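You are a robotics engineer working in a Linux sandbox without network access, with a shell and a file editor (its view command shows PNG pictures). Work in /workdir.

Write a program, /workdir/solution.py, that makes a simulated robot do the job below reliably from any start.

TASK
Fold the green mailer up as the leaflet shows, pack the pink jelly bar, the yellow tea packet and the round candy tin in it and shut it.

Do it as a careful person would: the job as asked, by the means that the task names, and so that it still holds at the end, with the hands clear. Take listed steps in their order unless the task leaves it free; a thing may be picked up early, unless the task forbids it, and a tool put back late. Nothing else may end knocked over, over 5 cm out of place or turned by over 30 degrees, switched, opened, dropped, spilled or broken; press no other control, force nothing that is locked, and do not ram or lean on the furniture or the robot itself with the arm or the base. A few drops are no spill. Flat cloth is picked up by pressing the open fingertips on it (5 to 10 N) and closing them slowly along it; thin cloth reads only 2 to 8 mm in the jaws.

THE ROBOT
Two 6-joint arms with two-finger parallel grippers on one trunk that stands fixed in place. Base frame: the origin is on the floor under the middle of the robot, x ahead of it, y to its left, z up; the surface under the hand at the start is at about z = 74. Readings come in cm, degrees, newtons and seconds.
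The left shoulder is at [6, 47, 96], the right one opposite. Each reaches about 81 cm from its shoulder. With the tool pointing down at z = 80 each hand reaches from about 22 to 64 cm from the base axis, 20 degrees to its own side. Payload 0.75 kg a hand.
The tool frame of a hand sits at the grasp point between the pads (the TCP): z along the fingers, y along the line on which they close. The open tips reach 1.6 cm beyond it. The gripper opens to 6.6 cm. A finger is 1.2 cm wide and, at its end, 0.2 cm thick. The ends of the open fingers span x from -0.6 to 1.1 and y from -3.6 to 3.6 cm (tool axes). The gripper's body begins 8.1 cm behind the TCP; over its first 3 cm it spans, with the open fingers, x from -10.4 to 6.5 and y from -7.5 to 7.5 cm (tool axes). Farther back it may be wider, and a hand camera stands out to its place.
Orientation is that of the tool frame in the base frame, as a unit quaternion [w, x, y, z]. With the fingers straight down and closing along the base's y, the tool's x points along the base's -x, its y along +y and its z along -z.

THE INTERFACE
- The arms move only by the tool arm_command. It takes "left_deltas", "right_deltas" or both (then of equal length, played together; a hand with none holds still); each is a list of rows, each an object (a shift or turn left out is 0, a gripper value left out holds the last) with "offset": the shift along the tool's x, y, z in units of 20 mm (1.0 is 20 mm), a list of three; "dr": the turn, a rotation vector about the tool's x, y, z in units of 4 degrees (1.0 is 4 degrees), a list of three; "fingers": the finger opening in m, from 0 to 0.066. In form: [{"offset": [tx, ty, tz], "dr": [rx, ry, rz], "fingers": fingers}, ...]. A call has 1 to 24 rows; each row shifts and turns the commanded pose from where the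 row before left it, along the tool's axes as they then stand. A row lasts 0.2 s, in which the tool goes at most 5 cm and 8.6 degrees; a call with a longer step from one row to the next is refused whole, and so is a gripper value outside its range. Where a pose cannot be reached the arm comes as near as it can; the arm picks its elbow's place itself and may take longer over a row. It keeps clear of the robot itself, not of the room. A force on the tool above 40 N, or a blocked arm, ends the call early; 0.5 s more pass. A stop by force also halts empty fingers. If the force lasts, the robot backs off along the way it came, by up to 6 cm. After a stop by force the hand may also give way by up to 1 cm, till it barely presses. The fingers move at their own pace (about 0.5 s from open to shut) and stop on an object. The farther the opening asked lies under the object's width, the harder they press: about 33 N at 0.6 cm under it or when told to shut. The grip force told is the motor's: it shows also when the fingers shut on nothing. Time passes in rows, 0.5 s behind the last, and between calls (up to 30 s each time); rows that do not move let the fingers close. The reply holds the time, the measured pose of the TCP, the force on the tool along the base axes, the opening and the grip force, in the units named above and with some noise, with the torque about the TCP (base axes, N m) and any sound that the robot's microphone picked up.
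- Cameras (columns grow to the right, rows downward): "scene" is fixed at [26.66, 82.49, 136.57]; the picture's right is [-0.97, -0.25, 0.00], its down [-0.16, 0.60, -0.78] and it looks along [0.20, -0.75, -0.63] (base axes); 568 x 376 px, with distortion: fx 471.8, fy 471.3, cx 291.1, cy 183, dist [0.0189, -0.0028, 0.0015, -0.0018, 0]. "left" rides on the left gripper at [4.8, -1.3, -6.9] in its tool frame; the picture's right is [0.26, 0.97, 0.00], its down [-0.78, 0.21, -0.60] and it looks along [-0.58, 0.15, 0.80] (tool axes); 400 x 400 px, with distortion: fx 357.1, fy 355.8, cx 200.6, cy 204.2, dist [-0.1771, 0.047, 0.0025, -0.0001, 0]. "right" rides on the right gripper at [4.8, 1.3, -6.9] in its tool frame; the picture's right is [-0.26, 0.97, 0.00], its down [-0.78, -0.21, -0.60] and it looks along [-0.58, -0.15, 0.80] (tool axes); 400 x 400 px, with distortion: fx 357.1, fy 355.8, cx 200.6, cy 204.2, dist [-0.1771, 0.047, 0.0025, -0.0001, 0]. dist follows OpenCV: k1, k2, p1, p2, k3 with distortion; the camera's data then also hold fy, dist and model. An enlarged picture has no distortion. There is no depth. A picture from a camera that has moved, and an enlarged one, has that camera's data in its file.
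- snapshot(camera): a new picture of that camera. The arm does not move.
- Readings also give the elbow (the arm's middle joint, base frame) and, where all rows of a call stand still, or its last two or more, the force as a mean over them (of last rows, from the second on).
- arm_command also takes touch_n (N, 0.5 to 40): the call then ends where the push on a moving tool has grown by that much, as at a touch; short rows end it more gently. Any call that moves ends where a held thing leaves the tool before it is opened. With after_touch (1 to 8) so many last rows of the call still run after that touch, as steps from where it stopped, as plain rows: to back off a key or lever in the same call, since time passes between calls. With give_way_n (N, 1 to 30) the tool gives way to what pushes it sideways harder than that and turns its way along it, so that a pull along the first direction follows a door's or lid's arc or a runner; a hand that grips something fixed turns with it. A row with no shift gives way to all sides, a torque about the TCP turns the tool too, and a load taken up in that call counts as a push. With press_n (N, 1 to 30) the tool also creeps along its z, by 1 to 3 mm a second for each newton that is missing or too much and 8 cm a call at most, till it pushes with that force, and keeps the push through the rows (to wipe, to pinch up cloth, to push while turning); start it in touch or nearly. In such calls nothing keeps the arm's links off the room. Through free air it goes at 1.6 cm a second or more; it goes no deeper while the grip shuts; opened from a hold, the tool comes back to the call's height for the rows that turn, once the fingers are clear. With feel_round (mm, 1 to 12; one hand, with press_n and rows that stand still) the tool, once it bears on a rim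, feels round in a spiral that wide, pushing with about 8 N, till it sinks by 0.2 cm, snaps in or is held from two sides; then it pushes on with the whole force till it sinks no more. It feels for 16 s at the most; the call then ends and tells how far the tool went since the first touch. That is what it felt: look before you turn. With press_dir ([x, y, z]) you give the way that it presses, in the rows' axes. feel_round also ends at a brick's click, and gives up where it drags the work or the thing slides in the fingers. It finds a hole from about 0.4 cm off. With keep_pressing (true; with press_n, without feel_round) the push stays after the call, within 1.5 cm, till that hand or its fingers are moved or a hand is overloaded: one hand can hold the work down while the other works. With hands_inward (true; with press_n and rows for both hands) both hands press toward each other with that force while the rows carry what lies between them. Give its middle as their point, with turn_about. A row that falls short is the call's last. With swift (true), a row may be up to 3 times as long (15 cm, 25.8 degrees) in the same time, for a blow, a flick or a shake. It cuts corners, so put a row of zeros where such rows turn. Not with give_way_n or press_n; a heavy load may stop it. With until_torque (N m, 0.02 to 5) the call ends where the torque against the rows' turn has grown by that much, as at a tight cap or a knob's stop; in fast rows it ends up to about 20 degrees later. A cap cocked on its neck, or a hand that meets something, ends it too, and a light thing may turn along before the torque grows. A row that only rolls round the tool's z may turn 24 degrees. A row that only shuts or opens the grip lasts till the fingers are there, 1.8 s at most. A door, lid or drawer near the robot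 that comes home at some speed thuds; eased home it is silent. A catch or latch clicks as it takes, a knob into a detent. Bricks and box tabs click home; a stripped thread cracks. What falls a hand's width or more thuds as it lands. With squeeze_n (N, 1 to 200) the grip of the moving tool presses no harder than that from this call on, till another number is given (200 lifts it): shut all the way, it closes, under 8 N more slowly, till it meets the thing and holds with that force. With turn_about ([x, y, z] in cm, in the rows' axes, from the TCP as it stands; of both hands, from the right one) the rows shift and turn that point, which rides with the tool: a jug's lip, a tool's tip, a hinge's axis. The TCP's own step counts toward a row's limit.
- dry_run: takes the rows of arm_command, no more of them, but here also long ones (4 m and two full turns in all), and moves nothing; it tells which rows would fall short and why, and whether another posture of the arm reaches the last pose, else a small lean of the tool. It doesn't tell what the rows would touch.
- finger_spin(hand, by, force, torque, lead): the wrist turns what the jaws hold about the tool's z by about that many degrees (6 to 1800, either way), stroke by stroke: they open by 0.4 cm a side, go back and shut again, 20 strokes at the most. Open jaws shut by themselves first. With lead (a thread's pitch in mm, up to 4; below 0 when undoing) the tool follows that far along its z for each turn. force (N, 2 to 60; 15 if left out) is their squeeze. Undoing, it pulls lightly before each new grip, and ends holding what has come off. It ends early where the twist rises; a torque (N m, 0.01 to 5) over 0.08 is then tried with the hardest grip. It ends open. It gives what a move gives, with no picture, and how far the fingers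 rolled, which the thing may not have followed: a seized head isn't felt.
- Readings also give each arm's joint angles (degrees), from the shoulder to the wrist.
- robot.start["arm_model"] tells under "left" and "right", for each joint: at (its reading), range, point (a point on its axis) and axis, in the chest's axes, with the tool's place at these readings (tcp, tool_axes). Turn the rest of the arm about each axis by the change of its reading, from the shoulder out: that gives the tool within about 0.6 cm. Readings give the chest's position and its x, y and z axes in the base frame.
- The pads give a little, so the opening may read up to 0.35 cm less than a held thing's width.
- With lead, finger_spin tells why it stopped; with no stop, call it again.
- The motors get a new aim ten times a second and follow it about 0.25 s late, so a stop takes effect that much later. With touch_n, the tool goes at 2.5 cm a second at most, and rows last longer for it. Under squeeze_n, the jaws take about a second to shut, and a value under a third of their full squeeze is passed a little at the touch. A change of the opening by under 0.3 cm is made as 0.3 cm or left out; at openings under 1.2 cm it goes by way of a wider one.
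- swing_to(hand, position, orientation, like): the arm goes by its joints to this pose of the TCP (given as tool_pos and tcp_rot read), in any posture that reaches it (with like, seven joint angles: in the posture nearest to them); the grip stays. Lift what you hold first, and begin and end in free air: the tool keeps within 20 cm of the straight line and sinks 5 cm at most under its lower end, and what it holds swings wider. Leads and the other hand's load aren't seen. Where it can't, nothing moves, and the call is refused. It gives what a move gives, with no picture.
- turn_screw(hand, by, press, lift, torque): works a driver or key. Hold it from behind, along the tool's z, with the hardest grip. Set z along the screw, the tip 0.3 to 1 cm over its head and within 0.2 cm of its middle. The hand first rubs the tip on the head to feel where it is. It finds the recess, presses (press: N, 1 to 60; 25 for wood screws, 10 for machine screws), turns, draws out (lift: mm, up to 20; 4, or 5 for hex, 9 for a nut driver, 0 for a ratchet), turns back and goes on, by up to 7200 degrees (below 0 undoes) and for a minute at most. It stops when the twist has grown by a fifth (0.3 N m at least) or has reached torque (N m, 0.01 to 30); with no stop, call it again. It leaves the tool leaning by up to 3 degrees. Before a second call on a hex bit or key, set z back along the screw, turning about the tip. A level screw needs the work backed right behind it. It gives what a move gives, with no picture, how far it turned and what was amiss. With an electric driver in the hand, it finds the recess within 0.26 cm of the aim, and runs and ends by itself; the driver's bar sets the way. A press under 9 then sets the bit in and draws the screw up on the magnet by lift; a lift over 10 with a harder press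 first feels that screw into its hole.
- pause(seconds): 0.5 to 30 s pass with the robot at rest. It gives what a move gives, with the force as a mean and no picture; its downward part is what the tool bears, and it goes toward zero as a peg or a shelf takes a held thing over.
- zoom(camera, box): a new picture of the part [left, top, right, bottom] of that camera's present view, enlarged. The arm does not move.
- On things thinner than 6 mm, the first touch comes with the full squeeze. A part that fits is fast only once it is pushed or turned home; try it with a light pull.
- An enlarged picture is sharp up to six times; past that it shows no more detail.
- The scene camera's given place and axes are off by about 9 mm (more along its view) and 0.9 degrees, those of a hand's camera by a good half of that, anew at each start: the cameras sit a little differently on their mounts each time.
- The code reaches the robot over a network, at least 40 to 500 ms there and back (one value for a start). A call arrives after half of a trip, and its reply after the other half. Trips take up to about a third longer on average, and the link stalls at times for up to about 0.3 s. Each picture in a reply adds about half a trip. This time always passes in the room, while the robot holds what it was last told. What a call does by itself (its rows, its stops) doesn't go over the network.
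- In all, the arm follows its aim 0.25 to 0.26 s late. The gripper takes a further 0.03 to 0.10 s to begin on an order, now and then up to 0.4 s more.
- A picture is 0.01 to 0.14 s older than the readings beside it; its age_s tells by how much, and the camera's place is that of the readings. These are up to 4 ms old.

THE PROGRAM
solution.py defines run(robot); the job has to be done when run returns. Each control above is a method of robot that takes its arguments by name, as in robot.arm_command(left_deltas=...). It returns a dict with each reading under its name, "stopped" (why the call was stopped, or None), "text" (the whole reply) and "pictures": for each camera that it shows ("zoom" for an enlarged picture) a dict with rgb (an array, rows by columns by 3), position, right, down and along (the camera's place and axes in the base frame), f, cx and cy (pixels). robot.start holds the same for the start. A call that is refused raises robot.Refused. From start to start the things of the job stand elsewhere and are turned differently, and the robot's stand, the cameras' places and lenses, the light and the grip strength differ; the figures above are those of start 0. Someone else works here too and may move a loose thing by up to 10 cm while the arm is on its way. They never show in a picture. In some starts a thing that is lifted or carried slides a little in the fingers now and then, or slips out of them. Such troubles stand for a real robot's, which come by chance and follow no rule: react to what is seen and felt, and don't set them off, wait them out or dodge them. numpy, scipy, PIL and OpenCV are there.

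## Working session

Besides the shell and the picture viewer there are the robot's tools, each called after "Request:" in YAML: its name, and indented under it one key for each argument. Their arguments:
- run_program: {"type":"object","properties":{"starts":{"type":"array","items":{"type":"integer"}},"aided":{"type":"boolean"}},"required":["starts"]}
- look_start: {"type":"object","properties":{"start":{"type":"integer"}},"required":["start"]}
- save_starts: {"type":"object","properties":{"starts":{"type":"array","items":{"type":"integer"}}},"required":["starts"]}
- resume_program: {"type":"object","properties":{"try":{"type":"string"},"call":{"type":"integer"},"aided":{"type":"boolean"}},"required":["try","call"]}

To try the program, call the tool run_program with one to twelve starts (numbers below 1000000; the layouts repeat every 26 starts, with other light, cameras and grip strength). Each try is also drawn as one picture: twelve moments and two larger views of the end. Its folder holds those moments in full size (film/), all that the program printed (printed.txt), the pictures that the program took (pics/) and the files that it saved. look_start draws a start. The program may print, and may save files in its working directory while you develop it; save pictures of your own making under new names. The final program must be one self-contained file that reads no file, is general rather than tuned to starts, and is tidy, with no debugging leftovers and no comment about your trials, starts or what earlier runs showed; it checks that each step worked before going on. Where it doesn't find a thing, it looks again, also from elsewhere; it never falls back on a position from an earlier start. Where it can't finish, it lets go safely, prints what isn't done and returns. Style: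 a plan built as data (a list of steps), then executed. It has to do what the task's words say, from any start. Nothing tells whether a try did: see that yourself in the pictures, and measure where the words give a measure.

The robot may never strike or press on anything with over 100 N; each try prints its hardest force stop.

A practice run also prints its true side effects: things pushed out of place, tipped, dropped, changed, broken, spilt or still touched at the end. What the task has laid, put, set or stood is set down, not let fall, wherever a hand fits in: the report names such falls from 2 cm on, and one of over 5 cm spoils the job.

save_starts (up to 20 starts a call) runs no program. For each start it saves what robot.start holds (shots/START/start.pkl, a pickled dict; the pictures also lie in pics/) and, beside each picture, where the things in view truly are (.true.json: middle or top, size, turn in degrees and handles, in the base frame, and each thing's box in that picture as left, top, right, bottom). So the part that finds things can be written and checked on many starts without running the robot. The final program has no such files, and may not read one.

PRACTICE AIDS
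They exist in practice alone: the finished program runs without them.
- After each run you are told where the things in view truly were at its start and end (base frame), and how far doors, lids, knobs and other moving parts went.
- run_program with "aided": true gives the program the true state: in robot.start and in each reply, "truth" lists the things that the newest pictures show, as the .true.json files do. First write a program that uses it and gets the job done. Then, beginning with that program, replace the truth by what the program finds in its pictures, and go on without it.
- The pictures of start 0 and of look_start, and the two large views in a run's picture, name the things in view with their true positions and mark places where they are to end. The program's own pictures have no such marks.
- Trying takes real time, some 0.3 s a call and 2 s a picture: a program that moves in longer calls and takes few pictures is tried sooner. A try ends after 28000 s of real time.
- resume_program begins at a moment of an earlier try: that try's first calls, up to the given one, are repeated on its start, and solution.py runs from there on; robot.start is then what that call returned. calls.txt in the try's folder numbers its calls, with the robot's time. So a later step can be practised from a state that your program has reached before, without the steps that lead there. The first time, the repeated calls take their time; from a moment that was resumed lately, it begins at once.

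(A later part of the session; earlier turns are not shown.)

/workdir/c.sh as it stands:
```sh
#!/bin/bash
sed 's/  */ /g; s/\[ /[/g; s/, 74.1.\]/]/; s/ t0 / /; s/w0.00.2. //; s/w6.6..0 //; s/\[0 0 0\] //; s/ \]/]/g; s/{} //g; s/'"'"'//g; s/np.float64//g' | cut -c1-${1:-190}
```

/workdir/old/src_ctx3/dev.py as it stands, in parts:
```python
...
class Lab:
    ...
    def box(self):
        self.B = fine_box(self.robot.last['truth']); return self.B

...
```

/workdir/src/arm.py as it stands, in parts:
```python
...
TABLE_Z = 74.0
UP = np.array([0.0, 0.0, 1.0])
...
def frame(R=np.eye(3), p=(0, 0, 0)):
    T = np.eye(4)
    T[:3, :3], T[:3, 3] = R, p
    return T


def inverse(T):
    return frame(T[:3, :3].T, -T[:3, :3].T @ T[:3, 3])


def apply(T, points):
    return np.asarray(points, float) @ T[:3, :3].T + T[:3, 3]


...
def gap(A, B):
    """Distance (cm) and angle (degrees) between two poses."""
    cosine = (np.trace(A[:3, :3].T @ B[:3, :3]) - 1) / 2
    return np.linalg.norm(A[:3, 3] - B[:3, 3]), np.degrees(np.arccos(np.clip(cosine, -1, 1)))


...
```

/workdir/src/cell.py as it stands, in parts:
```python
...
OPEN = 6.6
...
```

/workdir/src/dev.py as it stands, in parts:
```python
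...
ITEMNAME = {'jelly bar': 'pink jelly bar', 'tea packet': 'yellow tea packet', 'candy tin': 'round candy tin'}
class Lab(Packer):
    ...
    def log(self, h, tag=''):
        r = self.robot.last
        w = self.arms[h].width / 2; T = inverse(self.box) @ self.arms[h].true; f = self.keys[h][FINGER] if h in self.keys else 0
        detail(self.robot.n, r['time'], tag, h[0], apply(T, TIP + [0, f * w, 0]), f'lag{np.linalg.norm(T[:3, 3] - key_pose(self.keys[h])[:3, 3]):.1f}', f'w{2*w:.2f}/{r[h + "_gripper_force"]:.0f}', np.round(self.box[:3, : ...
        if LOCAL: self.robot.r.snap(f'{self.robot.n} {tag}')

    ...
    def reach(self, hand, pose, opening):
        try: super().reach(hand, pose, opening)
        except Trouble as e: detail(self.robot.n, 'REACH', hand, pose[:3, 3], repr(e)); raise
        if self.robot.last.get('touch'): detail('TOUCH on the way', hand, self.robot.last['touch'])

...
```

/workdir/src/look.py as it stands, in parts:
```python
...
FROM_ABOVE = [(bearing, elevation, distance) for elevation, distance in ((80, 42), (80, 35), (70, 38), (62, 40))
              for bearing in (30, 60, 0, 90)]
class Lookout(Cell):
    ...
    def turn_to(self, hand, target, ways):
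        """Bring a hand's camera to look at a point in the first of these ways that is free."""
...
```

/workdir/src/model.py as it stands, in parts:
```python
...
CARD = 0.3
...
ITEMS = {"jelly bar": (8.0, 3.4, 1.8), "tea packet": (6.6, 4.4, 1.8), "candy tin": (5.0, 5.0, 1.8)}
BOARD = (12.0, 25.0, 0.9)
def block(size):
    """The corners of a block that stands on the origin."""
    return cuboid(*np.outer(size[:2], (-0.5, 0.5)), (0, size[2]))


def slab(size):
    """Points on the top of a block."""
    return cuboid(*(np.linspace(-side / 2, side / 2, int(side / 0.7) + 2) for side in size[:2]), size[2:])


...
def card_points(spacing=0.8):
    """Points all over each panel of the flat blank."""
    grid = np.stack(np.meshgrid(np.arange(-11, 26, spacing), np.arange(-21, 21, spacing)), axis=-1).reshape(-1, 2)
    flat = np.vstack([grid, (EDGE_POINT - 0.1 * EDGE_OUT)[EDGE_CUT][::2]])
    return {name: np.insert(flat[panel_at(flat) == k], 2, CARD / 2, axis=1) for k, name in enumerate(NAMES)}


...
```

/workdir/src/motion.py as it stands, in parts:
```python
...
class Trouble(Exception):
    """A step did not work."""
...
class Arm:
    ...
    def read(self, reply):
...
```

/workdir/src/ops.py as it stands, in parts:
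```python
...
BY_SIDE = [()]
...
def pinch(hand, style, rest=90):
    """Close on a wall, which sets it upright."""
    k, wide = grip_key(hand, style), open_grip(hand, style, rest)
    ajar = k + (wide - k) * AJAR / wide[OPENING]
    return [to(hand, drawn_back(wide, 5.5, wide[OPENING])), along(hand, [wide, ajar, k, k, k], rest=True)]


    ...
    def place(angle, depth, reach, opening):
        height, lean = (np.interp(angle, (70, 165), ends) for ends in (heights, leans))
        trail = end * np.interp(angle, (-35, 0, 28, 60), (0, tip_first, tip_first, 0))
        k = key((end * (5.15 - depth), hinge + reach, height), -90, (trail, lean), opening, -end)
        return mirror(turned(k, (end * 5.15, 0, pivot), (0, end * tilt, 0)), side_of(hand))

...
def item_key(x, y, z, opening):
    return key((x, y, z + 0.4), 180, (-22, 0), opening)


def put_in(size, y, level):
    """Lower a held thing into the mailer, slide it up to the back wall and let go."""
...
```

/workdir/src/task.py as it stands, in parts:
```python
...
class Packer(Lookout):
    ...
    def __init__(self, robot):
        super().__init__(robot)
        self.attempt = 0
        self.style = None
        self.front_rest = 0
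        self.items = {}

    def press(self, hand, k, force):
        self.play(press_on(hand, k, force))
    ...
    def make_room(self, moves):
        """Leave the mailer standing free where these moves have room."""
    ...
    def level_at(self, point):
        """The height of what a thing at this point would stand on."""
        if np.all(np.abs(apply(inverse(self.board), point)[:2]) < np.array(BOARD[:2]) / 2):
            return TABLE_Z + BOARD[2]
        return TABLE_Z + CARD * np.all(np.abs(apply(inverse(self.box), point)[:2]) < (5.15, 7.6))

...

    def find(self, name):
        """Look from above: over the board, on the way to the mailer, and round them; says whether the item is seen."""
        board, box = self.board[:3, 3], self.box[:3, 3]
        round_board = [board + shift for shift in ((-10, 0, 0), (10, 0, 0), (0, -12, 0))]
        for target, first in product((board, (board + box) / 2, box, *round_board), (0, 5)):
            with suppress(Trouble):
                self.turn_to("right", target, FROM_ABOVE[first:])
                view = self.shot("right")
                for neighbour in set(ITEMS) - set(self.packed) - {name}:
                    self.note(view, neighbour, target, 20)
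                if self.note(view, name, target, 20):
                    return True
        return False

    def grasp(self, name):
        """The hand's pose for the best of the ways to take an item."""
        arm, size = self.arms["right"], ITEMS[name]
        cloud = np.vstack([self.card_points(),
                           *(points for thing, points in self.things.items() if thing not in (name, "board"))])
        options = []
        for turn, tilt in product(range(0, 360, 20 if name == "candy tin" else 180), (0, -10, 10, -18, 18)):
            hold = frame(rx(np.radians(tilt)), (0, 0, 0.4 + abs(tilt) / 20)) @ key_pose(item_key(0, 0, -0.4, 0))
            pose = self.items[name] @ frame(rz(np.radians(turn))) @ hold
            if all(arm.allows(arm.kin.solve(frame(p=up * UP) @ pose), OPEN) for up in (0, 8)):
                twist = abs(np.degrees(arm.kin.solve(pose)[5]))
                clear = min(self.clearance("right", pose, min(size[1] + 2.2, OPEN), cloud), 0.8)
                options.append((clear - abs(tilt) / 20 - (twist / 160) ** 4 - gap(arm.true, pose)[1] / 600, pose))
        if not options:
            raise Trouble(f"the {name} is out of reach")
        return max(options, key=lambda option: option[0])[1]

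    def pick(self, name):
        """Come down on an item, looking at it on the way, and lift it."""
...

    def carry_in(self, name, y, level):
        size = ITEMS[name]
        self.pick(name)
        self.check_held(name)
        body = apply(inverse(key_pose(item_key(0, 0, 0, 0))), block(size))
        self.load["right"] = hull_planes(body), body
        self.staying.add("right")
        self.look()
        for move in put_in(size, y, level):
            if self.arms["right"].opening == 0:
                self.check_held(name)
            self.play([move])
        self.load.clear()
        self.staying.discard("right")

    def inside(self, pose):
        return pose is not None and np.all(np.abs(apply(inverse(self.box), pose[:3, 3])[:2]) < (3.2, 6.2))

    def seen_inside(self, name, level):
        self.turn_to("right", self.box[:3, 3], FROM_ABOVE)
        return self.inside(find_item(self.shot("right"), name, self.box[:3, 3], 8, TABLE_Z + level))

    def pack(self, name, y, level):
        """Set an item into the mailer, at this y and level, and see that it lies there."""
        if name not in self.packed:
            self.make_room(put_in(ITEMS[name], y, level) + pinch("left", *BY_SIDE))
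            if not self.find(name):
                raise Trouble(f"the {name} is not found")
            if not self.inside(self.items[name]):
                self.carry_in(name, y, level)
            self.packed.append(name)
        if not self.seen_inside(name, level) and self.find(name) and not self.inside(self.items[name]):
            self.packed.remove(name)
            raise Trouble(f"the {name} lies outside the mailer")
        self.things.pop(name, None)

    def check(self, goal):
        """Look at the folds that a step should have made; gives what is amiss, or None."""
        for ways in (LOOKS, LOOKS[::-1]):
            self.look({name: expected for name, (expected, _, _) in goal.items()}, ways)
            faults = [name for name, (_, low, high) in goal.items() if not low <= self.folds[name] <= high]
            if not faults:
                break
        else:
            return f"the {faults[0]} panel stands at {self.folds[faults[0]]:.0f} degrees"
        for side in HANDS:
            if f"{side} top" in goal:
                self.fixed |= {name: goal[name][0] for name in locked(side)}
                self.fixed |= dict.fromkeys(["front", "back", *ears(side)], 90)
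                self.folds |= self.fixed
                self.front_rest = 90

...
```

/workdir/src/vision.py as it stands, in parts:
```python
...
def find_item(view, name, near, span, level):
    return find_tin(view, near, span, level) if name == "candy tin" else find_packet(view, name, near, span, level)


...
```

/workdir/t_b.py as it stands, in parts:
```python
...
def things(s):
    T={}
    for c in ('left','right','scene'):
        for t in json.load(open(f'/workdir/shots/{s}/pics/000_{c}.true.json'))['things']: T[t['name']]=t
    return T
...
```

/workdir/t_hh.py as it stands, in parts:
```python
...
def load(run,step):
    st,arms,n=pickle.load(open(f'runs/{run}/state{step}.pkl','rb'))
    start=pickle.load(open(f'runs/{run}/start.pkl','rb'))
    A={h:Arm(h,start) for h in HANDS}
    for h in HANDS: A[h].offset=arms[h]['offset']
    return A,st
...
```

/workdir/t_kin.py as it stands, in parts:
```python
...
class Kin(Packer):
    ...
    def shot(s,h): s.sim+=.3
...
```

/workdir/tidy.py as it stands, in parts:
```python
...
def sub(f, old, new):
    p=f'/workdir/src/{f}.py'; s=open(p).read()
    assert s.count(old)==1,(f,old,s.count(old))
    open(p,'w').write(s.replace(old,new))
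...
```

View /workdir/v/end.png

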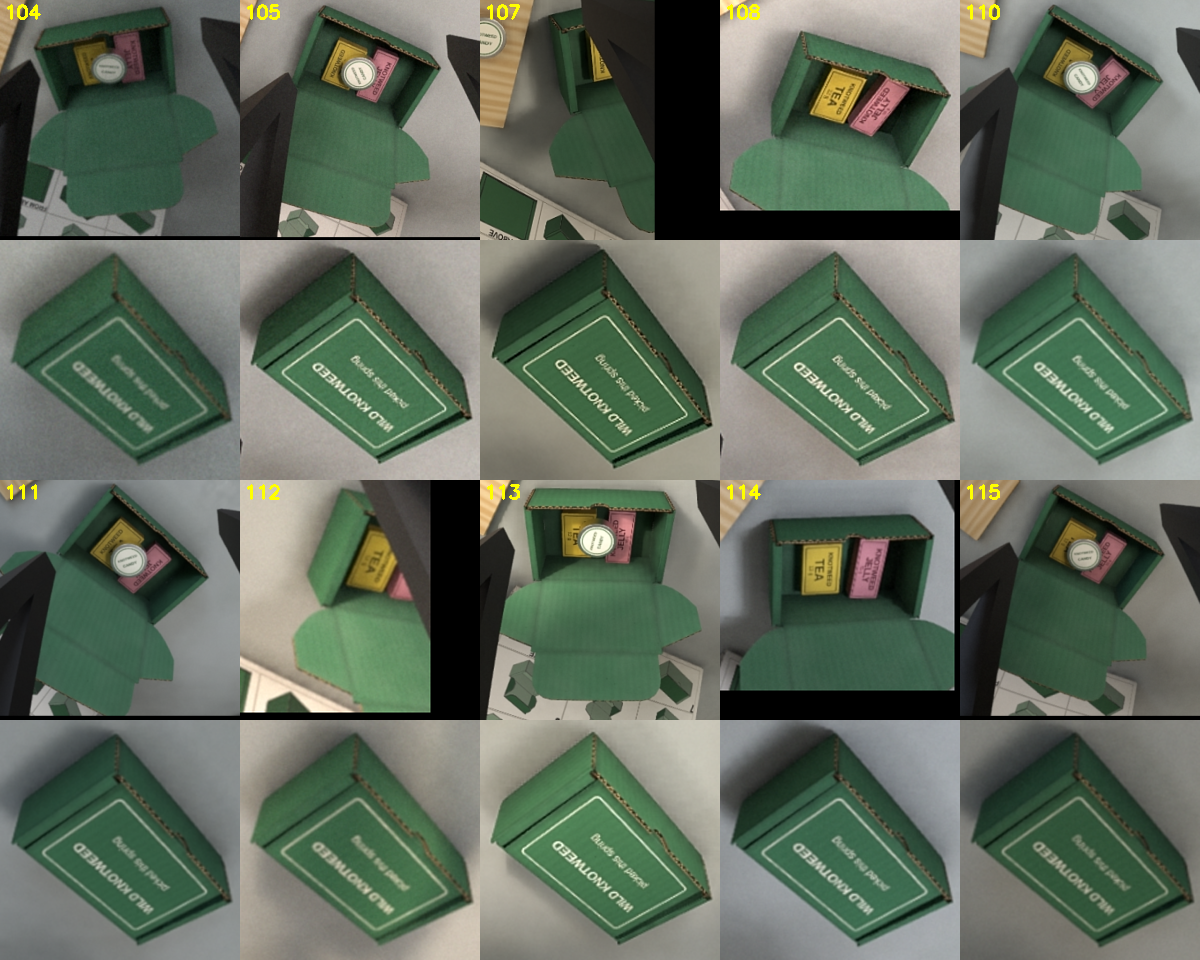

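View /workdir/v/a.png

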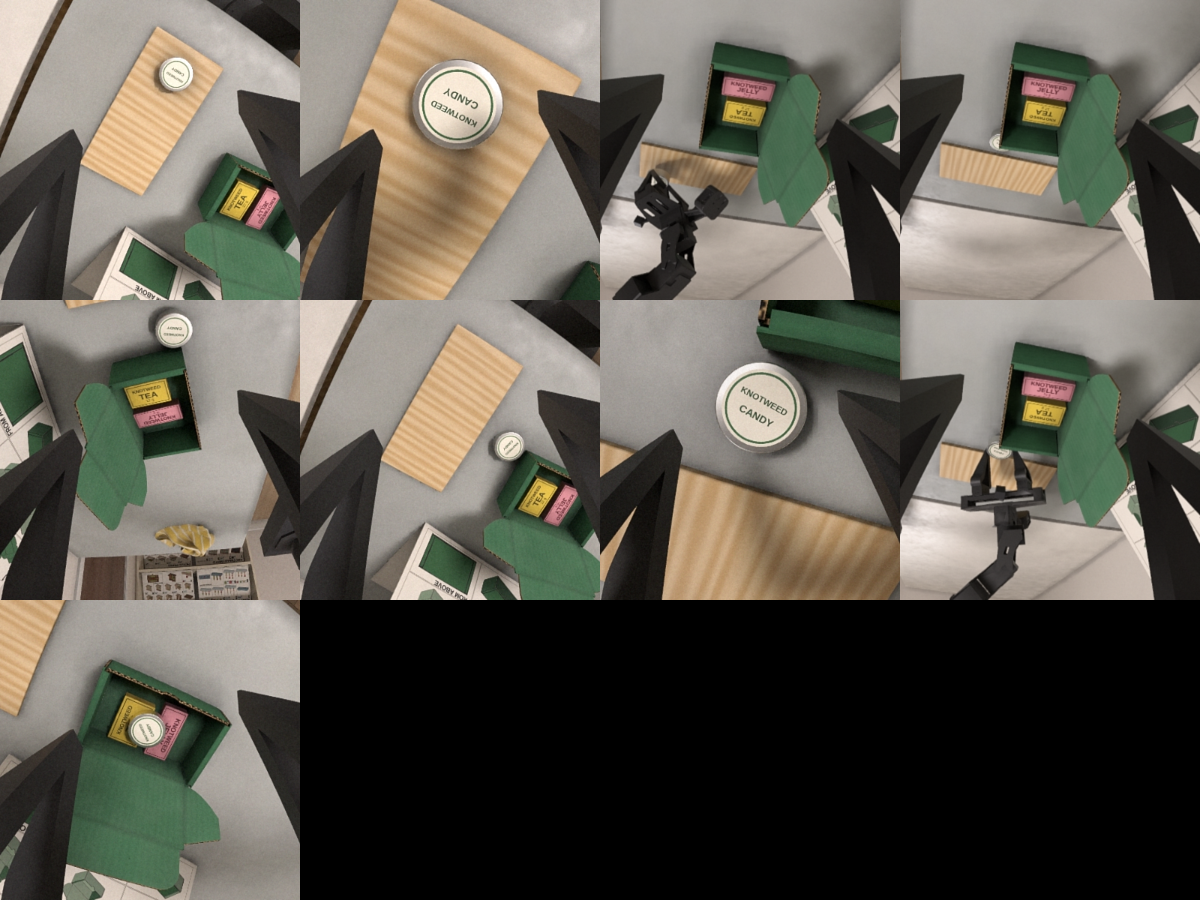

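```bash
cd /workdir && python - <<'E'
s=open('t_end.py').read()
s=s.replace("    col=[]\n","    low=[k for k,j in enumerate(js) if json.load(open(j))['position'][2]<95]\n    top=[js[min(low[-1]+1,len(js)-1)]]\n    col=[]\n")
open('t_end.py','w').write(s)
E
python t_end.py 077
```

```text
(no output)
```

View /workdir/v/end.png

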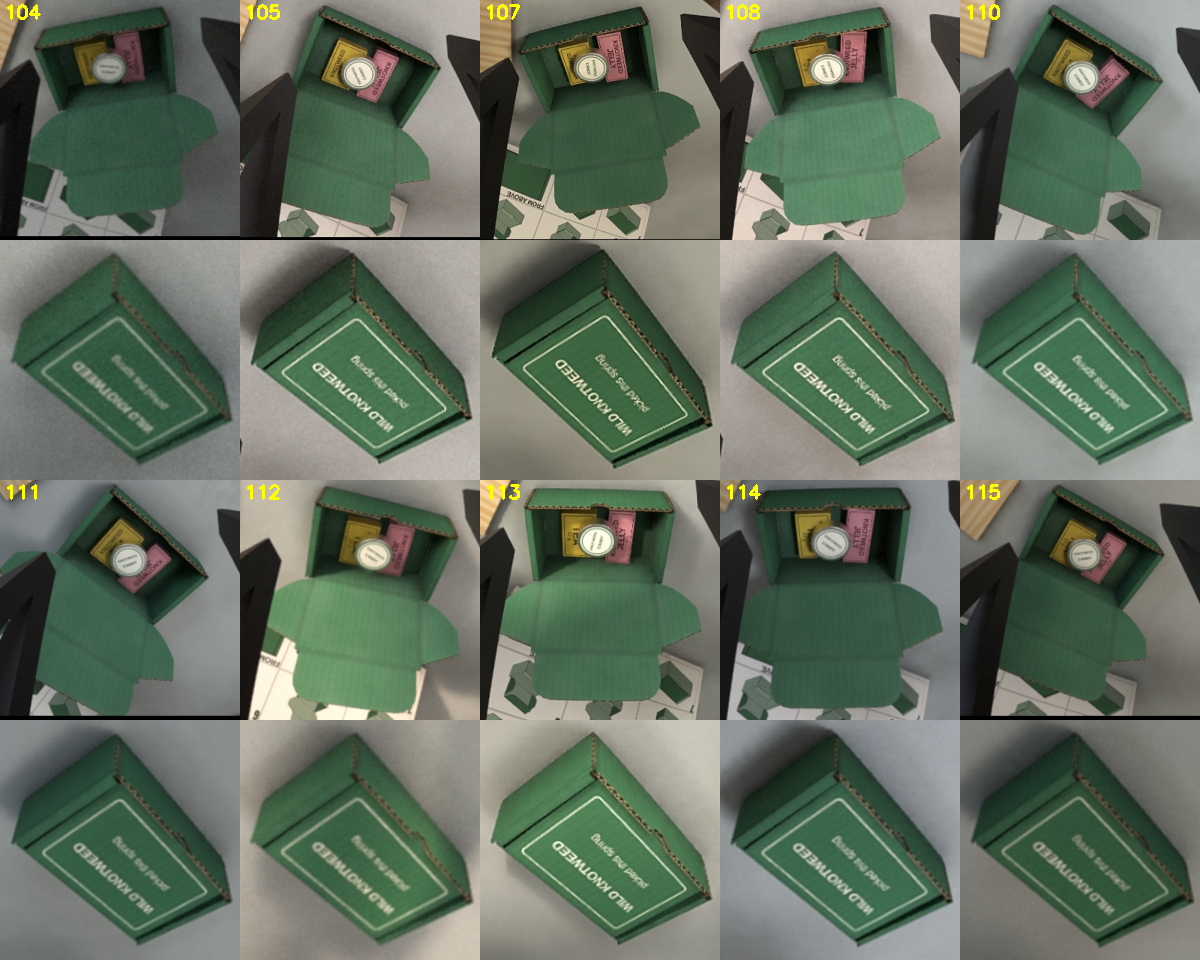

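```bash
cd /workdir && cat d.sh; ls runs/076_start95; ./d.sh 076_start95 14 1 34 230; echo ------; ./d.sh 076_start100 13 1 22 230
```

```text
#!/bin/bash
# d.sh RUN step [first last lines] [width]
sed -n "/^== $2 /,/^== $(($2+1)) /p" /workdir/runs/$1/detail.txt | grep -v -E '^(left|right)_|^chest|^ *$|^time|^stop|^picture|^==' | sed 's/\[\([0-9]*\)\.[0-9], \([0-9-]*\)\.[0-9], 74..\] \(-*[0-9]*\)\.0 /@\1,\2,\3 /; s/stopped in row \([0-9]*\).*no\(t\|\) [^w]*\(\[[^]]*\] \(w\|\[\)\)/row \1 \3/; s/^\([0-9]*\) [0-9.]* /\1 /' | /workdir/c.sh ${5:-150} | sed -n "${3:-1},${4:-200}p"
calls.txt
detail.txt
film
film.png
inside.pkl
items.pkl
log.txt
looks.pkl
pics
printed.txt
solution.py
start.pkl
state0.pkl
state1.pkl
state10.pkl
state11.pkl
state12.pkl
state13.pkl
state14.pkl
state15.pkl
state16.pkl
state17.pkl
state18.pkl
state19.pkl
state2.pkl
state20.pkl
state21.pkl
state3.pkl
state4.pkl
state5.pkl
state6.pkl
state7.pkl
state8.pkl
state9.pkl
text.txt
spot [40.7 8.77 45.69] 0.4 l.body0.4,r.reach0.4
422 ITEM candy tin (array([31.6, -10. , 74.9]), 0) [([31.6, -9.8, 75.8], -85.0)]
424 ITEM candy tin (array([31.6, -10.1, 74.9]), 0) [([31.6, -9.8, 75.8], -85.0)]
430 LOOK l m0 [40.5 8.7 46.6] l=-13 fl=-5 lw=11 miss [-0.22 -0.14] 0.2 true 
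431 to r [-14.98 -5.42 4.92] lag16.1 w2.86/0 [-5 0 0] @40,9,-43 bw=90 fw=89 lfe=89 liw=99 low=90 lwt=80 rbe=89 rfe=89 riw=97 row=90 rwt=82 
TROUBLE Trouble(the candy tin is not in the hand)
437 LOOK lr m0 [40.6 9. 46.7] l=-14 lw=14 rw=5 miss [0.05 0.05] 0.3 true lw=11
spot [40.6 8.97 46.7] 0.4 l.body0.4,r.reach0.4
439 ITEM candy tin (array([34.1, -7. , 74.9]), 0) [([34.1, -6.8, 75.8], -35.0)]
441 ITEM candy tin (array([34.2, -6.9, 74.9]), 0) [([34.1, -6.8, 75.8], -35.0)]
447 LOOK l m0 [40.5 8.7 46.5] l=-15 lw=13 rw=5 miss [-0.22 -0.09] 0.1 true 
449 to r [0.99 0.28 9.12] lag0.4 w4.87/7 [-26 -6 0] @40,9,-43 bw=89 fw=89 lfe=89 liw=99 llw=11 low=90 lwt=80 l=-12 riw=97 rwt=82 tf=-5 
450 go r [1.11 0.01 2.53] lag0.2 w4.87/8 [11 1 1] @40,9,-43 bw=89 fw=89 lfe=89 liw=99 low=90 lwt=80 rbe=89 rfe=89 riw=97 row=90 rwt=82 
451 go r [0.98 -0.04 2.25] lag0.2 w5.54/0 [16 4 6] @40,9,-43 bw=89 fw=89 lfe=89 liw=99 low=90 lwt=80 rbe=89 rfe=89 riw=97 row=90 rwt=82 
452 go r [0.76 -0.2 8.59] lag0.4 w5.57/0 [2 -1 -8] @40,9,-43 bw=89 fw=89 liw=99 low=90 lwt=80 l=-12 rbe=89 rfe=89 riw=97 row=90 rwt=82 
455 INSIDE candy tin True [(array([0.79, -0.06, 3.]), 84, 0)]
------
349 ITEM candy tin (array([28.2, -19.9, 74.9]), 0) [([28.2, -19.5, 75.8], -90.0)]
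349 ITEM tea packet (array([44.08, -20.04, 74.9]), 90) [([44.2, -19.5, 75.8], -90.0)]
351 ITEM tea packet (array([44.22, -19.83, 74.9]), 90) [([44.2, -19.5, 75.8], -90.0)]
TROUBLE Trouble(the tea packet is not in the hand)
360 LOOK lr m0 [44. -1.1 3.] l=-15 lw=11 miss [-0.16 -0.21] 0.1 true 
362 ITEM candy tin (array([28.2, -19.9, 74.9]), 0) [([28.2, -19.5, 75.8], -90.0)]
362 ITEM tea packet (array([37.47, -19.24, 74.9]), 86) [([37.5, -18.8, 75.8], -94.0)]
364 ITEM tea packet (array([37.5 , -19.06, 74.9]), 86) [([37.5, -18.8, 75.8], -94.0)]
369 LOOK l m0 [43.9 -1.2 3.5] l=-15 lw=6 miss [-0.23 -0.29] 0.2 true lw=10
370 to r [0.82 -2.48 8.81] lag0.2 w4.36/3 [-4 -7 0] @44,-0,-87 bw=89 fw=89 lwt=80 l=-14 rbe=89 rfe=89 riw=98 row=90 rwt=82 tf=-1 
371 go r [0.83 -2.29 0.74] lag0.2 w4.36/4 [-5 -6 3] @44,-0,-86 bw=89 fw=89 lfe=89 liw=99 low=90 l=-14 rbe=89 rfe=89 riw=98 row=90 rwt=82 
372 go r [0.91 -2.29 0.46] lag0.1 w5.06/0 [-11 -14 4] @43,-0,-84 bw=89 fw=89 lbe=89 lfe=89 liw=99 low=90 rbe=89 rfe=89 riw=98 row=90 rwt=82 
373 go r [0.66 -2.42 8.79] lag0.3 w5.06/0 [0 0 -8] @43,-0,-84 bw=89 fw=89 lwt=80 l=-14 rbe=89 rfe=89 riw=98 row=90 rwt=82 tf=-1 
376 INSIDE tea packet True [(array([0.88, -2.67, 1.2]), 2, 0)]
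```

```bash
cd /workdir && awk '/^--- 42[5-9] |^--- 43[0-2] /{p=1} /^--- 433 /{p=0} p' runs/076_start95/text.txt | grep -E '^---|stopped|sound|thud|right_gripper|right_tool_pos|^time' | cut -c1-200 | tr '\n' ' ' | sed 's/--- /\n/g' | cut -c1-420; echo; echo; awk '/^--- 35[1-6] /{p=1} /^--- 357 /{p=0} p' runs/076_start100/text.txt | grep -E '^---|stopped|sound|thud|right_gripper|right_tool_pos|^time' | cut -c1-200 | tr '\n' ' ' | sed 's/--- /\n/g'| cut -c1-420; cat t_mv2.py
```

```text
425 arm_command {'right_deltas': 8} None  time: 873.4 right_tool_pos: [32.09, -9.14, 77.01] right_gripper_width: 6.55 right_gripper_force: 0.0 
426 arm_command {'right_deltas': 2, 'squeeze_n': 10} None  time: 874.4 right_tool_pos: [32.14, -9.2, 76.86] right_gripper_width: 5.38 right_gripper_force: 0.0 
427 pause {'seconds': 1} None  time: 876.0 right_tool_pos: [32.16, -9.24, 76.86] right_gripper_width: 4.87 right_gripper_force: 8.1 
428 arm_command {'right_deltas': 2} None  time: 876.9 right_tool_pos: [32.16, -9.29, 79.3] right_gripper_width: 4.87 right_gripper_force: 9.0 
429 snapshot {'camera': 'left'} None  
430 zoom {'camera': 'scene', 'box': [186, 121, 367, 241]} None  
431 arm_command {'right_deltas': 17} stopped in row 11 (right hand): the held thing left the tool; the commanded pose is now the measured one  time: 881.0 right_tool_pos: [34.15, -5.25, 80.72] right_gripper_width: 2.86 right_gripper_force: 0.0 stopped in row 11 (right hand): the held thing left the tool; the commanded pose is now the measured one 
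432 arm_command {'right_deltas': 11, 'squeeze_n': 200} None  time: 883.8 right_tool_pos: [34.68, -4.73, 88.12] right_gripper_width: 4.84 right_gripper_force: 0.1 



351 snapshot {'camera': 'right'} None  
352 arm_command {'right_deltas': 8} None  time: 740.5 right_tool_pos: [43.72, -18.57, 76.95] right_gripper_width: 6.58 right_gripper_force: 0.0 
353 arm_command {'right_deltas': 2, 'squeeze_n': 4.5} None  time: 741.7 right_tool_pos: [43.74, -18.59, 76.93] right_gripper_width: 5.28 right_gripper_force: 0.1 
354 pause {'seconds': 1} None  time: 743.3 right_tool_pos: [43.66, -18.62, 76.87] right_gripper_width: 2.79 right_gripper_force: 0.1 
355 arm_command {'right_deltas': 2} None  time: 744.9 right_tool_pos: [43.65, -18.59, 79.52] right_gripper_width: 0.0 right_gripper_force: 9.5 
356 arm_command {'right_deltas': 11, 'squeeze_n': 200} None  time: 747.7 right_tool_pos: [43.44, -16.3, 86.04] right_gripper_width: 2.0 right_gripper_force: 0.1 
import sys,glob,pickle,re,numpy as np
for d in sorted(sum((glob.glob(f'runs/{r}_start*') for r in sys.argv[1:]),[])):
    try: st={t['name']:t for t in pickle.load(open(d+'/start.pkl','rb'))['truth']}
    except Exception: continue
    seen={}; out=[]
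    for l in open(d+'/detail.txt'):
        m=re.match(r'(\d+) ITEM (\w+ \w+) .*\[\(\[([^]]*)\], (-?[\d.]+)\)\]',l)
        if m:
            p=np.array(eval(m[3])); n=m[2]
            ref=seen.get(n) if n in seen else next((np.array(t['centre']) for k,t in st.items() if n in k),p)
            if np.linalg.norm(p-ref)>0.8: out.append(f'{m[1]} {n} {ref}->{p}')
            seen[n]=p
    txt=open(d+'/text.txt').read()
    snd=set(re.findall(r'(?i)^.*(?:thud|slid|slip|left the tool).*$',txt,flags=re.M))
    if out or snd: print(d[5:],out,[s[:70] for s in snd])
```

```bash
cd /workdir && cat x_shut.py; sed -n 150,257p src/dev.py | cut -c1-220; grep -E "^1[2-5] \[" runs/076_start92/log.txt runs/076_start109/log.txt runs/076_start101/log.txt
```

```text
def sabotage(c):
    tip = lambda: tip_lid("left", c.folds["lid"], c.folds["flap"])
    c.hold("right", lambda grip: let_go("right", grip) + tip() + lower_lid("left") + press_lid("left"), BY_SIDE)
    c.play(tip()); c.release(); c.folds.update(lid=25, flap=124); c.park("right")
    c.play(lower_lid("left")[:1])
    c.play([along("left", [lid_grip("left", 62, 124), lid_grip("left", 62, 80, 3.2, 6.6, 0.5), lid_grip("left", 50, 70, 3.2, 7.6, 1.3)])])
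    Packer.let_all_go(c)
    c.look({"lid": 30, "flap": 68}); at = partial(lid_grip, "left")
    c.play([to("left", at(30, 68, 3.0, 8.0, 1.3)), along("left", [at(30, 68, 3.2, 7.8), at(30, 85, 3.2, 6.8), at(30, 105), at(30, 124)], step=1.0)] + lower_lid("left") + press_lid("left"))
    Packer.let_all_go(c)
    say('sabotaged', c.check(PLAN[20][3]), short(c.folds)[:30], brief(c.truth()))
    def estimate(self, views, expected):
        prior = self.box, dict(self.folds)
        t = self.truth() if self.aided else []
        if not LOCAL:
            with open('looks.pkl', 'ab') as f:
                pickle.dump(dict(n=self.robot.n, number=self.number, raws={v.hand: v.raw for v in views}, box=prior[0], folds=prior[1], parts=list(expected), expected=expected, fixed=dict(self.fixed), truth=t, shift=self
                                 staying=set(self.staying), holder=self.holder, by_side=self.style, keys=dict(self.keys)), f)
        true = {TRUTHNAME[k]: v for k, v in angles(t).items()}
        if self.MODE == 'truth':
            self.box = self.shift @ fine_box(t); self.folds.update(expected | true)
            d = inverse(prior[0]) @ self.box
            detail(self.robot.n, 'LOOK', 'moved', d[:2, 3], round(np.degrees(np.arctan2(d[1, 0], d[0, 0])), 1), brief(t))
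            return 0
        misfit = super().estimate(views, expected)
        miss = ''
        if any(x['name'] == 'green mailer' for x in t):
            d = inverse(self.shift @ fine_box(t)) @ self.box
            miss = f"miss {d[:2, 3]} {np.degrees(np.arctan2(d[1, 0], d[0, 0])):.1f} true " + short({k: v or 3 for k, v in true.items() if abs(self.folds[k] - v) > 3})
        detail(self.robot.n, 'LOOK', ''.join(v.hand[0] for v in views), f'm{misfit:.0f}', self.place().round(1), short({k: v for k, v in self.folds.items() if k not in self.fixed}), miss)
        return misfit

    def note(self, view, name, near, span):
        t = [t for t in self.robot.last.get('truth', []) if t['name'] == ITEMNAME[name]]
        if LOCAL:
            self.items[name] = frame(rz(np.radians(t[0]['yaw'])), (*t[0]['centre'][:2], t[0]['centre'][2] - 0.9)); self.things[name] = apply(self.items[name], slab(ITEMS[name]))
            return True
        found = super().note(view, name, near, span)
        with open('items.pkl', 'ab') as f: pickle.dump((self.robot.n, name, near, span, view.raw, t), f)
        P = self.items.get(name)
        detail(self.robot.n, 'ITEM', name, found and (P[:3, 3], round(np.degrees(np.arctan2(P[1, 0], P[0, 0])))), [(x['centre'], x['yaw']) for x in t])
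        return found

    def seen_inside(self, name, level):
        if LOCAL: return True
        seen = super().seen_inside(name, level)
        t = [t for t in self.robot.last.get('truth', []) if t['name'] == ITEMNAME[name]]
        with open('inside.pkl', 'ab') as f: pickle.dump((self.robot.n, name, level, self.box, self.robot.shots['right'], t), f)
        B = inverse(self.box) @ self.shift
        (detail if seen else say)(self.robot.n, 'INSIDE', name, seen, [(apply(B, x['centre']), round(x['yaw'] - self.place()[2]), x.get('tilt')) for x in t])
        return seen

    def log(self, h, tag=''):
        r = self.robot.last
        w = self.arms[h].width / 2; T = inverse(self.box) @ self.arms[h].true; f = self.keys[h][FINGER] if h in self.keys else 0
        detail(self.robot.n, r['time'], tag, h[0], apply(T, TIP + [0, f * w, 0]), f'lag{np.linalg.norm(T[:3, 3] - key_pose(self.keys[h])[:3, 3]):.1f}', f'w{2*w:.2f}/{r[h + "_gripper_force"]:.0f}', np.round(self.box[:3, :
        if LOCAL: self.robot.r.snap(f'{self.robot.n} {tag}')

    def follow(self, hand, keys, *a, **kw):
        try: super().follow(hand, keys, *a, **kw)
        except Stopped as e: self.log(hand, 'STOP ' + str(e)); detail(self.robot.last['text'][-400:]); raise
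        self.log(hand, 'go')

    def travel(self, hand, k):
        super().travel(hand, k); self.log(hand, 'to')

    def reach(self, hand, pose, opening):
        try: super().reach(hand, pose, opening)
        except Trouble as e: detail(self.robot.n, 'REACH', hand, pose[:3, 3], repr(e)); raise
        if self.robot.last.get('touch'): detail('TOUCH on the way', hand, self.robot.last['touch'])

    def park(self, hand):
        super().park(hand); detail(self.robot.n, 'park', hand)

    def slide(self, place):
        detail('slide', self.place(), '->', place); super().slide(place)

    def drag(self, place, *a):
        detail('drag', self.place(), '->', place); super().drag(place, *a); self.log(a[0][0], 'dragged')

    def why(self, p, moves, limit):
        tight = lambda rows, names: [f'{n}{v[0]:.1f}' for n, v in zip(names.split(), rows) if v[0] < limit]
        return ','.join([h[0] + '.' + n for h in HANDS for n in dict.fromkeys(tight(self.hand_rooms(h, moves, p[None]), 'reach j2 pitch roll body leaflet board' + ' edge dig' * 99))] + ['c.' + n for n in tight(self.card_

    def spot(self, moves, *a):
        p, room = super().spot(moves, *a)
        if room < 1: detail('spot', p, f'{room:.1f}', self.why(p, moves, 1))
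        return p, room

    def let_all_go(self):
        e = sys.exc_info()[1]
        say('  !', self.robot.n, repr(e)[:150], [f.name for f in traceback.extract_tb(e.__traceback__)[1:4]]); detail('TROUBLE', repr(e))
        super().let_all_go()


def short(folds):
    return ' '.join(''.join(w[0] for w in k.split()) + 'l' * (k == 'flap') + f'={v:.0f}' for k, v in folds.items() if abs(v) >= 3)


def develop(robot, resume=None, first=0, last=99, mode='vision', prepare=None):
    Lab.MODE = 'truth' if LOCAL else mode
    c = Lab(robot, resume); amiss = None
    if prepare: prepare(c)
    try:
        for c.number in range(c.number if resume else first, min(last + 1, len(PLAN))):
            words, *step = PLAN[c.number]; step[0] = getattr(Lab, step[0].__name__)
            c.save(); detail('==', c.number, words); n = c.robot.n
            amiss = carry_out(c, *step)
            say(c.number, f'[{n}]', words[:28], 'FAILED' if amiss else f'x{c.attempt + 1}', f"t={c.robot.last['time']:.0f} cpu={time.process_time() - c.t0:.0f}", c.place().round().astype(int), short({k: c.folds[k] for k 
            if amiss: break
        else:
            c.number += 1; c.save()
        if last >= len(PLAN) - 1 or amiss:
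            for h in HANDS:
                with suppress(Trouble): c.park(h)
        if not LOCAL: say('end', brief(c.truth()) if c.aided else short(c.folds))
    except Exception:
        say(traceback.format_exc()[-900:])
    return c
runs/076_start92/log.txt:12 [280] pack the jelly bar x1 t=609 cpu=64 [43 -1  6] 
runs/076_start92/log.txt:13 [307] pack the tea packet x1 t=641 cpu=66 [43 -1  6] 
runs/076_start92/log.txt:14 [325] pack the candy tin x1 t=671 cpu=67 [44 -2  6] 
runs/076_start92/log.txt:15 [342] fold the flap in x1 t=709 cpu=69 [44 -1  6] fl=56
runs/076_start109/log.txt:12 [292] pack the jelly bar x1 t=740 cpu=72 [45 -1 15] 
runs/076_start109/log.txt:13 [318] pack the tea packet x1 t=778 cpu=73 [45 -1 15] 
runs/076_start109/log.txt:14 [336] pack the candy tin x1 t=817 cpu=75 [45 -1 16] 
runs/076_start109/log.txt:15 [355] fold the flap in x1 t=865 cpu=77 [46  1  1] fl=58
runs/076_start101/log.txt:12 [292] pack the jelly bar x1 t=681 cpu=69 [40  8 50] 
runs/076_start101/log.txt:13 [325] pack the tea packet x1 t=749 cpu=74 [41  8 47] 
runs/076_start101/log.txt:14 [356] pack the candy tin x1 t=786 cpu=75 [41  8 47] 
runs/076_start101/log.txt:15 [375] fold the flap in x1 t=835 cpu=78 [41 11  4] fl=55
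```

```bash
cd /workdir && for d in runs/0[5-7]*_start*; do [ -f $d/detail.txt ] || continue; if grep -q "is not in the hand" $d/detail.txt; then echo "## $d"; grep -B2 -A9 "is not in the hand" $d/detail.txt | grep -E "ITEM|INSIDE| to r| go r|TROUBLE" | cut -c1-125 | sed 's/ \[[^]]*74\..\].*//' | head -7; fi; done 2>/dev/null | head -70; grep -l "^14 \[" runs/0[5-7]*/log.txt | wc -l
```

```text
## runs/061_start14
414 843.4 to r [ 16.42 -21.65   4.63] w1.68/0 [-8 -7  4]
TROUBLE Trouble('the candy tin is not in the hand')
422 ITEM candy tin (array([ 53. , -29.3,  74.9]), 0) [([52.1, -29.6, 75.8], 67.0)]
424 ITEM candy tin (array([ 53.1, -29.3,  74.9]), 0) [([52.1, -29.6, 75.8], 67.0)]
432 872.8 to r [ 0.7  -0.09  8.79] w4.90/4 [ -6 -12  -1]
433 875.7 go r [ 0.92 -0.02  2.41] w4.90/3 [ -3 -11   1]
434 877.1 go r [ 1.02 -0.08  2.35] w5.60/0 [-2 -3  4]
## runs/076_start100
349 ITEM tea packet (array([ 44.08, -20.04,  74.9 ]), 90) [([44.2, -19.5, 75.8], -90.0)]
351 ITEM tea packet (array([ 44.22, -19.83,  74.9 ]), 90) [([44.2, -19.5, 75.8], -90.0)]
TROUBLE Trouble('the tea packet is not in the hand')
362 ITEM candy tin (array([ 28.2, -19.9,  74.9]), 0) [([28.2, -19.5, 75.8], -90.0)]
362 ITEM tea packet (array([ 37.47, -19.24,  74.9 ]), 86) [([37.5, -18.8, 75.8], -94.0)]
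364 ITEM tea packet (array([ 37.5 , -19.06,  74.9 ]), 86) [([37.5, -18.8, 75.8], -94.0)]
370 769.9 to r [ 0.82 -2.48  8.81] lag0.2 w4.36/3 [-4 -7  0]
## runs/076_start95
431 881.0 to r [-14.98  -5.42   4.92] lag16.1 w2.86/0 [-5  0  0]
TROUBLE Trouble('the candy tin is not in the hand')
439 ITEM candy tin (array([34.1, -7. , 74.9]), 0) [([34.1, -6.8, 75.8], -35.0)]
441 ITEM candy tin (array([34.2, -6.9, 74.9]), 0) [([34.1, -6.8, 75.8], -35.0)]
449 909.6 to r [0.99 0.28 9.12] lag0.4 w4.87/7 [-26  -6   0]
450 912.7 go r [1.11 0.01 2.53] lag0.2 w4.87/8 [11  1  1]
451 914.1 go r [ 0.98 -0.04  2.25] lag0.2 w5.54/0 [16  4  6]
40
```

```bash
cd /workdir && grep -n "packed\|level_at\|\.grasp(\|seen_inside\|Packer.pack" src/*.py t_kin.py localsim.py looklib.py devlib.py 2>/dev/null | cut -c1-170; sed -n 95,135p src/dev.py | cut -c1-200
```

```text
src/dev.py:182:    def seen_inside(self, name, level):
src/dev.py:184:        seen = super().seen_inside(name, level)
src/look.py:24:        self.packed = []
src/look.py:110:        """The view's evidence, without what the other arm or the packed things may hide."""
src/look.py:115:        if self.packed:
src/task.py:340:    def level_at(self, point):
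src/task.py:348:        pose = find_item(view, name, near, span, self.level_at(near))
src/task.py:349:        if pose is not None and pose[2, 3] != self.level_at(pose[:3, 3]):
src/task.py:350:            pose = find_item(view, name, pose[:3, 3], 4, self.level_at(pose[:3, 3]))
src/task.py:364:                for neighbour in set(ITEMS) - set(self.packed) - {name}:
src/task.py:391:        pose = self.grasp(name)
src/task.py:396:            pose = self.grasp(name)
src/task.py:433:    def seen_inside(self, name, level):
src/task.py:439:        if name not in self.packed:
src/task.py:445:            self.packed.append(name)
src/task.py:446:        if not self.seen_inside(name, level) and self.find(name) and not self.inside(self.items[name]):
src/task.py:447:            self.packed.remove(name)
src/task.py:516:    ("pack the jelly bar", Packer.pack, ("jelly bar", 2.8, CARD), {}),
src/task.py:517:    ("pack the tea packet", Packer.pack, ("tea packet", -2.3, CARD), {}),
src/task.py:518:    ("pack the candy tin", Packer.pack, ("candy tin", 0, 2.1), {}),
t_kin.py:53:    def seen_inside(s,name,level): s.turn_to('right',s.box[:3,3],FROM_ABOVE); return True
localsim.py:71:            if P.get('packed'): t = {'centre': [*(np.array(pose[:2]) + rz(np.radians(pose[2]))[:2, :2] @ [1, [2.3, -2.3, 0][k]]), [75.21, 75.21, 77.03][k]]


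class Lab(Packer):
    """Development only: logs, records looks, may use the true state, and saves its state for resuming."""
    MODE = 'truth'
    SKIP = ('robot', 'arms')

    def __init__(self, robot, resume=None):
        np.set_printoptions(precision=2, suppress=True, linewidth=200)
        super().__init__(Spy(robot))
        self.number, self.shift, self.t0 = 0, np.eye(4), time.process_time()
        self.aided = 'truth' in robot.start
        if resume:
            saved = [pickle.load(open(f, 'rb')) for f in glob.glob(f'/workdir/runs/{resume}*/state*.pkl')]
            state, arms, self.robot.n = min(saved, key=lambda e: abs(e[0]['clock'] - robot.start['time']) + 10 * np.linalg.norm(e[1]['left']['pose'][:3, 3] - robot.start['left_tool_pos']))
            self.__dict__.update({k: v for k, v in state.items() if k not in ('t0', 'aided')})
            for h in HANDS: self.arms[h].__dict__.update({k: v for k, v in arms[h].items()})
            self.arms.take({**robot.start, 'text': ''}) if 'left_tool_pos' in robot.start else None
        else:
            self.cam = {k: v for k, v in robot.start['pictures']['scene'].items() if k != 'rgb'}
        if not LOCAL: pickle.dump(robot.start, open('start.pkl', 'wb'))

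    def save(self):
        if LOCAL: return
        if 'left_tool_pos' not in self.robot.newest: self.arms.take(self.robot.pause(seconds=0.5))
        self.clock = self.robot.last['time']
        state = {k: v for k, v in self.__dict__.items() if k not in self.SKIP}
        pickle.dump((state, {h: {k: v for k, v in self.arms[h].__dict__.items() if k != 'kin'} for h in HANDS}, self.robot.n), open(f'state{self.number}.pkl', 'wb'))

    def truth(self):
        """The true state of all that the hands' newest pictures and an enlarged scene picture show."""
        found = {t['name']: t for r in self.robot.shots.values() if r['time'] == self.robot.last['time'] for t in r.get('truth', [])}
        if not LOCAL: found.update({t['name']: t for t in zoom_at(self.robot, self.cam, self.card_points().mean(axis=0), 46).get('truth', [])})
        else: found = {t['name']: t for t in self.robot.last['truth']}
        return list(found.values())

    def explore(self):
        if not LOCAL:
            super().explore()
            if self.aided:
                self.robot.snapshot(camera='scene'); self.shift = self.box @ inverse(fine_box(self.robot.last['truth']))
```

```bash
cd /workdir && grep -h "INSIDE" runs/06[7-9]*/detail.txt runs/076*/detail.txt | awk '{print $5}' | sort | uniq -c; python - <<'E'
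def sub(f, old, new):
    p=f'/workdir/src/{f}.py' if '.' not in f else '/workdir/'+f; s=open(p).read()
    assert s.count(old)==1,(f,old,s.count(old))
    open(p,'w').write(s.replace(old,new))
s=open('/workdir/src/task.py').read()
a=s.index('    def level_at(self, point):'); b=s.index('    def find(self, name):')
s=s[:a]+'''    def inside(self, pose):
        return np.all(np.abs(apply(inverse(self.box), pose[:3, 3])[:2]) < (4.6, 7.4))

    def packed_points(self):
        """Points on the tops of the items in the mailer."""
        tops = [apply(self.box @ pose, slab(ITEMS[name])) for name, pose in self.packed.items()]
        return np.vstack([np.empty((0, 3)), *tops])

    def level_of(self, name, pose):
        """The height of what an item at this place would stand on."""
        if np.all(np.abs(apply(inverse(self.board), pose[:3, 3])[:2]) < np.array(BOARD[:2]) / 2):
            return TABLE_Z + BOARD[2]
        tops = self.packed_points()
        under = np.all(np.abs(apply(inverse(pose), tops)[:, :2]) < np.array(ITEMS[name][:2]) / 2 - 0.2, axis=1)
        return round(tops[under, 2].max(initial=TABLE_Z + CARD * self.inside(pose)), 1)

    def note(self, view, name, near, span):
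        """Look for an item in a view and keep its pose; says whether it is there."""
        pose = find_item(view, name, near, span, self.level_of(name, frame(self.box[:3, :3], near)))
        if pose is not None and pose[2, 3] != self.level_of(name, pose):
            pose = find_item(view, name, pose[:3, 3], 4, self.level_of(name, pose))
        if pose is not None:
            self.items[name] = pose
            self.things[name] = apply(pose, slab(ITEMS[name]))
        return pose is not None

'''+s[b:]
a=s.index('    def inside(self, pose):\n        return pose is not None'); b=s.index('    def check(self, goal):')
s=s[:a]+'''    def pack(self, name, ys):
        """Set an item into the mailer, at the first of these y where it lies lowest, and see that it lies there.
        One that has slipped into the mailer is taken up and set down again, if the fingers fit round it."""
        berths = [frame(p=(1, y, self.level_of(name, self.box @ frame(p=(1, y, 0))) - TABLE_Z)) for y in ys]
        berth = min(berths, key=lambda berth: berth[2, 3])
        moves = put_in(ITEMS[name], *berth[1:3, 3])
        self.make_room(moves + pinch("left", *BY_SIDE))
        if not self.find(name):
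            raise Trouble(f"the {name} is not found")
        if not self.inside(self.items[name]) or self.attempt < 4 and self.grasp(name)[1] > 0.3:
            self.carry_in(name, moves)
            self.items[name] = self.box @ berth
            self.turn_to("right", self.box[:3, 3], FROM_ABOVE)
            if not self.note(self.shot("right"), name, self.items[name][:3, 3], 8):
                self.find(name)
        if not self.inside(self.items[name]):
            raise Trouble(f"the {name} lies outside the mailer")
        self.packed[name] = inverse(self.box) @ self.items[name]
        self.things.pop(name, None)

'''+s[b:]
open('/workdir/src/task.py','w').write(s)
sub('task','''    def carry_in(self, name, y, level):
        size = ITEMS[name]
        self.pick(name)''','''    def carry_in(self, name, moves):
        """Pick an item up and make these moves with it, checking before each that it is still held."""
        self.pick(name)''')
sub('task','''item_key(0, 0, 0, 0))), block(size))''','''item_key(0, 0, 0, 0))), block(ITEMS[name]))''')
sub('task','''        for move in put_in(size, y, level):
''','''        self.filled = True
        for move in moves:
''')
sub('task','''        """The hand's pose for the best of the ways to take an item."""''','''        """The hand's pose for the best of the ways to take an item, and its clearance there."""''')
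sub('task','''np.vstack([self.card_points(),
                           *(points''','''np.vstack([self.card_points(), self.packed_points(),
                           *(points''')
sub('task','''gap(arm.true, pose)[1] / 600, pose))''','''gap(arm.true, pose)[1] / 600, pose, clear))''')
sub('task','''        return max(options, key=lambda option: option[0])[1]''','''        return max(options, key=lambda option: option[0])[1:]''')
sub('task','''        pose = self.grasp(name)
        for _ in range(5):
            self.reach("right", frame(p=5 * UP) @ pose, OPEN)''','''        pose, _ = self.grasp(name)
        for _ in range(5):
            self.reach("right", frame(p=6.5 * UP) @ pose, OPEN)''')
sub('task','''            pose = self.grasp(name)
            if np.all(np.array(gap(arm.true, frame(p=5 * UP) @ pose)) < (1.5, 22)):''','''            pose, _ = self.grasp(name)
            if np.all(np.array(gap(arm.true, frame(p=6.5 * UP) @ pose)) < (1.5, 22)):''')
sub('task','("jelly bar", 2.8, CARD)','("jelly bar", (2.8,))')
sub('task','("tea packet", -2.3, CARD)','("tea packet", (-2.3, 2.3))')
sub('task','("candy tin", 0, 2.1)','("candy tin", (0, 2, -2))')
sub('task','''        self.items = {}
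''','''        self.items = {}
        self.packed = {}
''')
sub('look','''        self.packed = []
''','''        self.filled = False
''')
sub('look','''        if self.packed:''','''        if self.filled:''')
s=open('/workdir/src/dev.py').read()
a=s.index('    def seen_inside(self, name, level):'); b=s.index('    def log(self, h, tag')
s=s[:a]+'''    def pack(self, name, ys):
        super().pack(name, ys)
        t = [t for t in self.robot.last.get('truth', []) if t['name'] == ITEMNAME[name]]
        B, P = inverse(self.box) @ self.shift, self.packed[name]
        (say if self.attempt or abs(P[1, 3] - ys[0]) > 1 else detail)(self.robot.n, 'INSIDE', name, P[:3, 3], round(np.degrees(np.arctan2(P[1, 0], P[0, 0]))), 'true', [(apply(B, x['centre']), round(x['yaw'] - self.place()[2]), x.get('tilt')) for x in t])

'''+s[b:]
open('/workdir/src/dev.py','w').write(s)
E
sed -n 40,62p t_kin.py | cut -c1-240
```

```text
     96 True
        s.board=standing((*b['centre'][:2],b['yaw'])); s.table_x,s.leaflet_x=KNOWN.get(s.lay,(x.min(),max(59,x.max())))
        for h in HANDS: s.arms[h].offset=np.radians(s.rng.normal(0,1,6)*[.7,.2,.3,2.5,.7,2.5])
        s.things['board']=apply(s.board,slab(BOARD))
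        for h in HANDS: s.reach(h,s.tour(h,11)[-1],OPEN)
    def shot(s,h): s.sim+=.3
    def estimate(s,views,expected):
        s.folds|=expected
        if expected.get('front')==77: s.rest=s.folds['front']=s.rng.uniform(63,72)
        if expected.get('back')==89: s.folds['back']=s.rng.uniform(83,90)
        return 0
    def release(s):
        super().release()
        if not s.fixed and s.folds['front']>50: s.folds['front']=s.rest
    def seen_inside(s,name,level): s.turn_to('right',s.box[:3,3],FROM_ABOVE); return True
    def check_grip(s): pass
    def check_held(s,name): pass
    def note(s,view,name,near,span):
        t=s.T.get(ITEMNAME[name])
        if t is None: t={'centre':s.board[:3,3]+[0,0,1.8],'yaw':0}
        s.items[name]=frame(rz(np.radians(t['yaw'])),(*t['centre'][:2],t['centre'][2]-0.9)); s.things[name]=apply(s.items[name],slab(ITEMS[name])); return True
    def drag(s,place,*a):
        ov=s.card_room(s.way_to(place)[1:])[2].min()/4
        if ov<-0.05: s.over.append(f'{s.number}:board{ov:.1f}')
```

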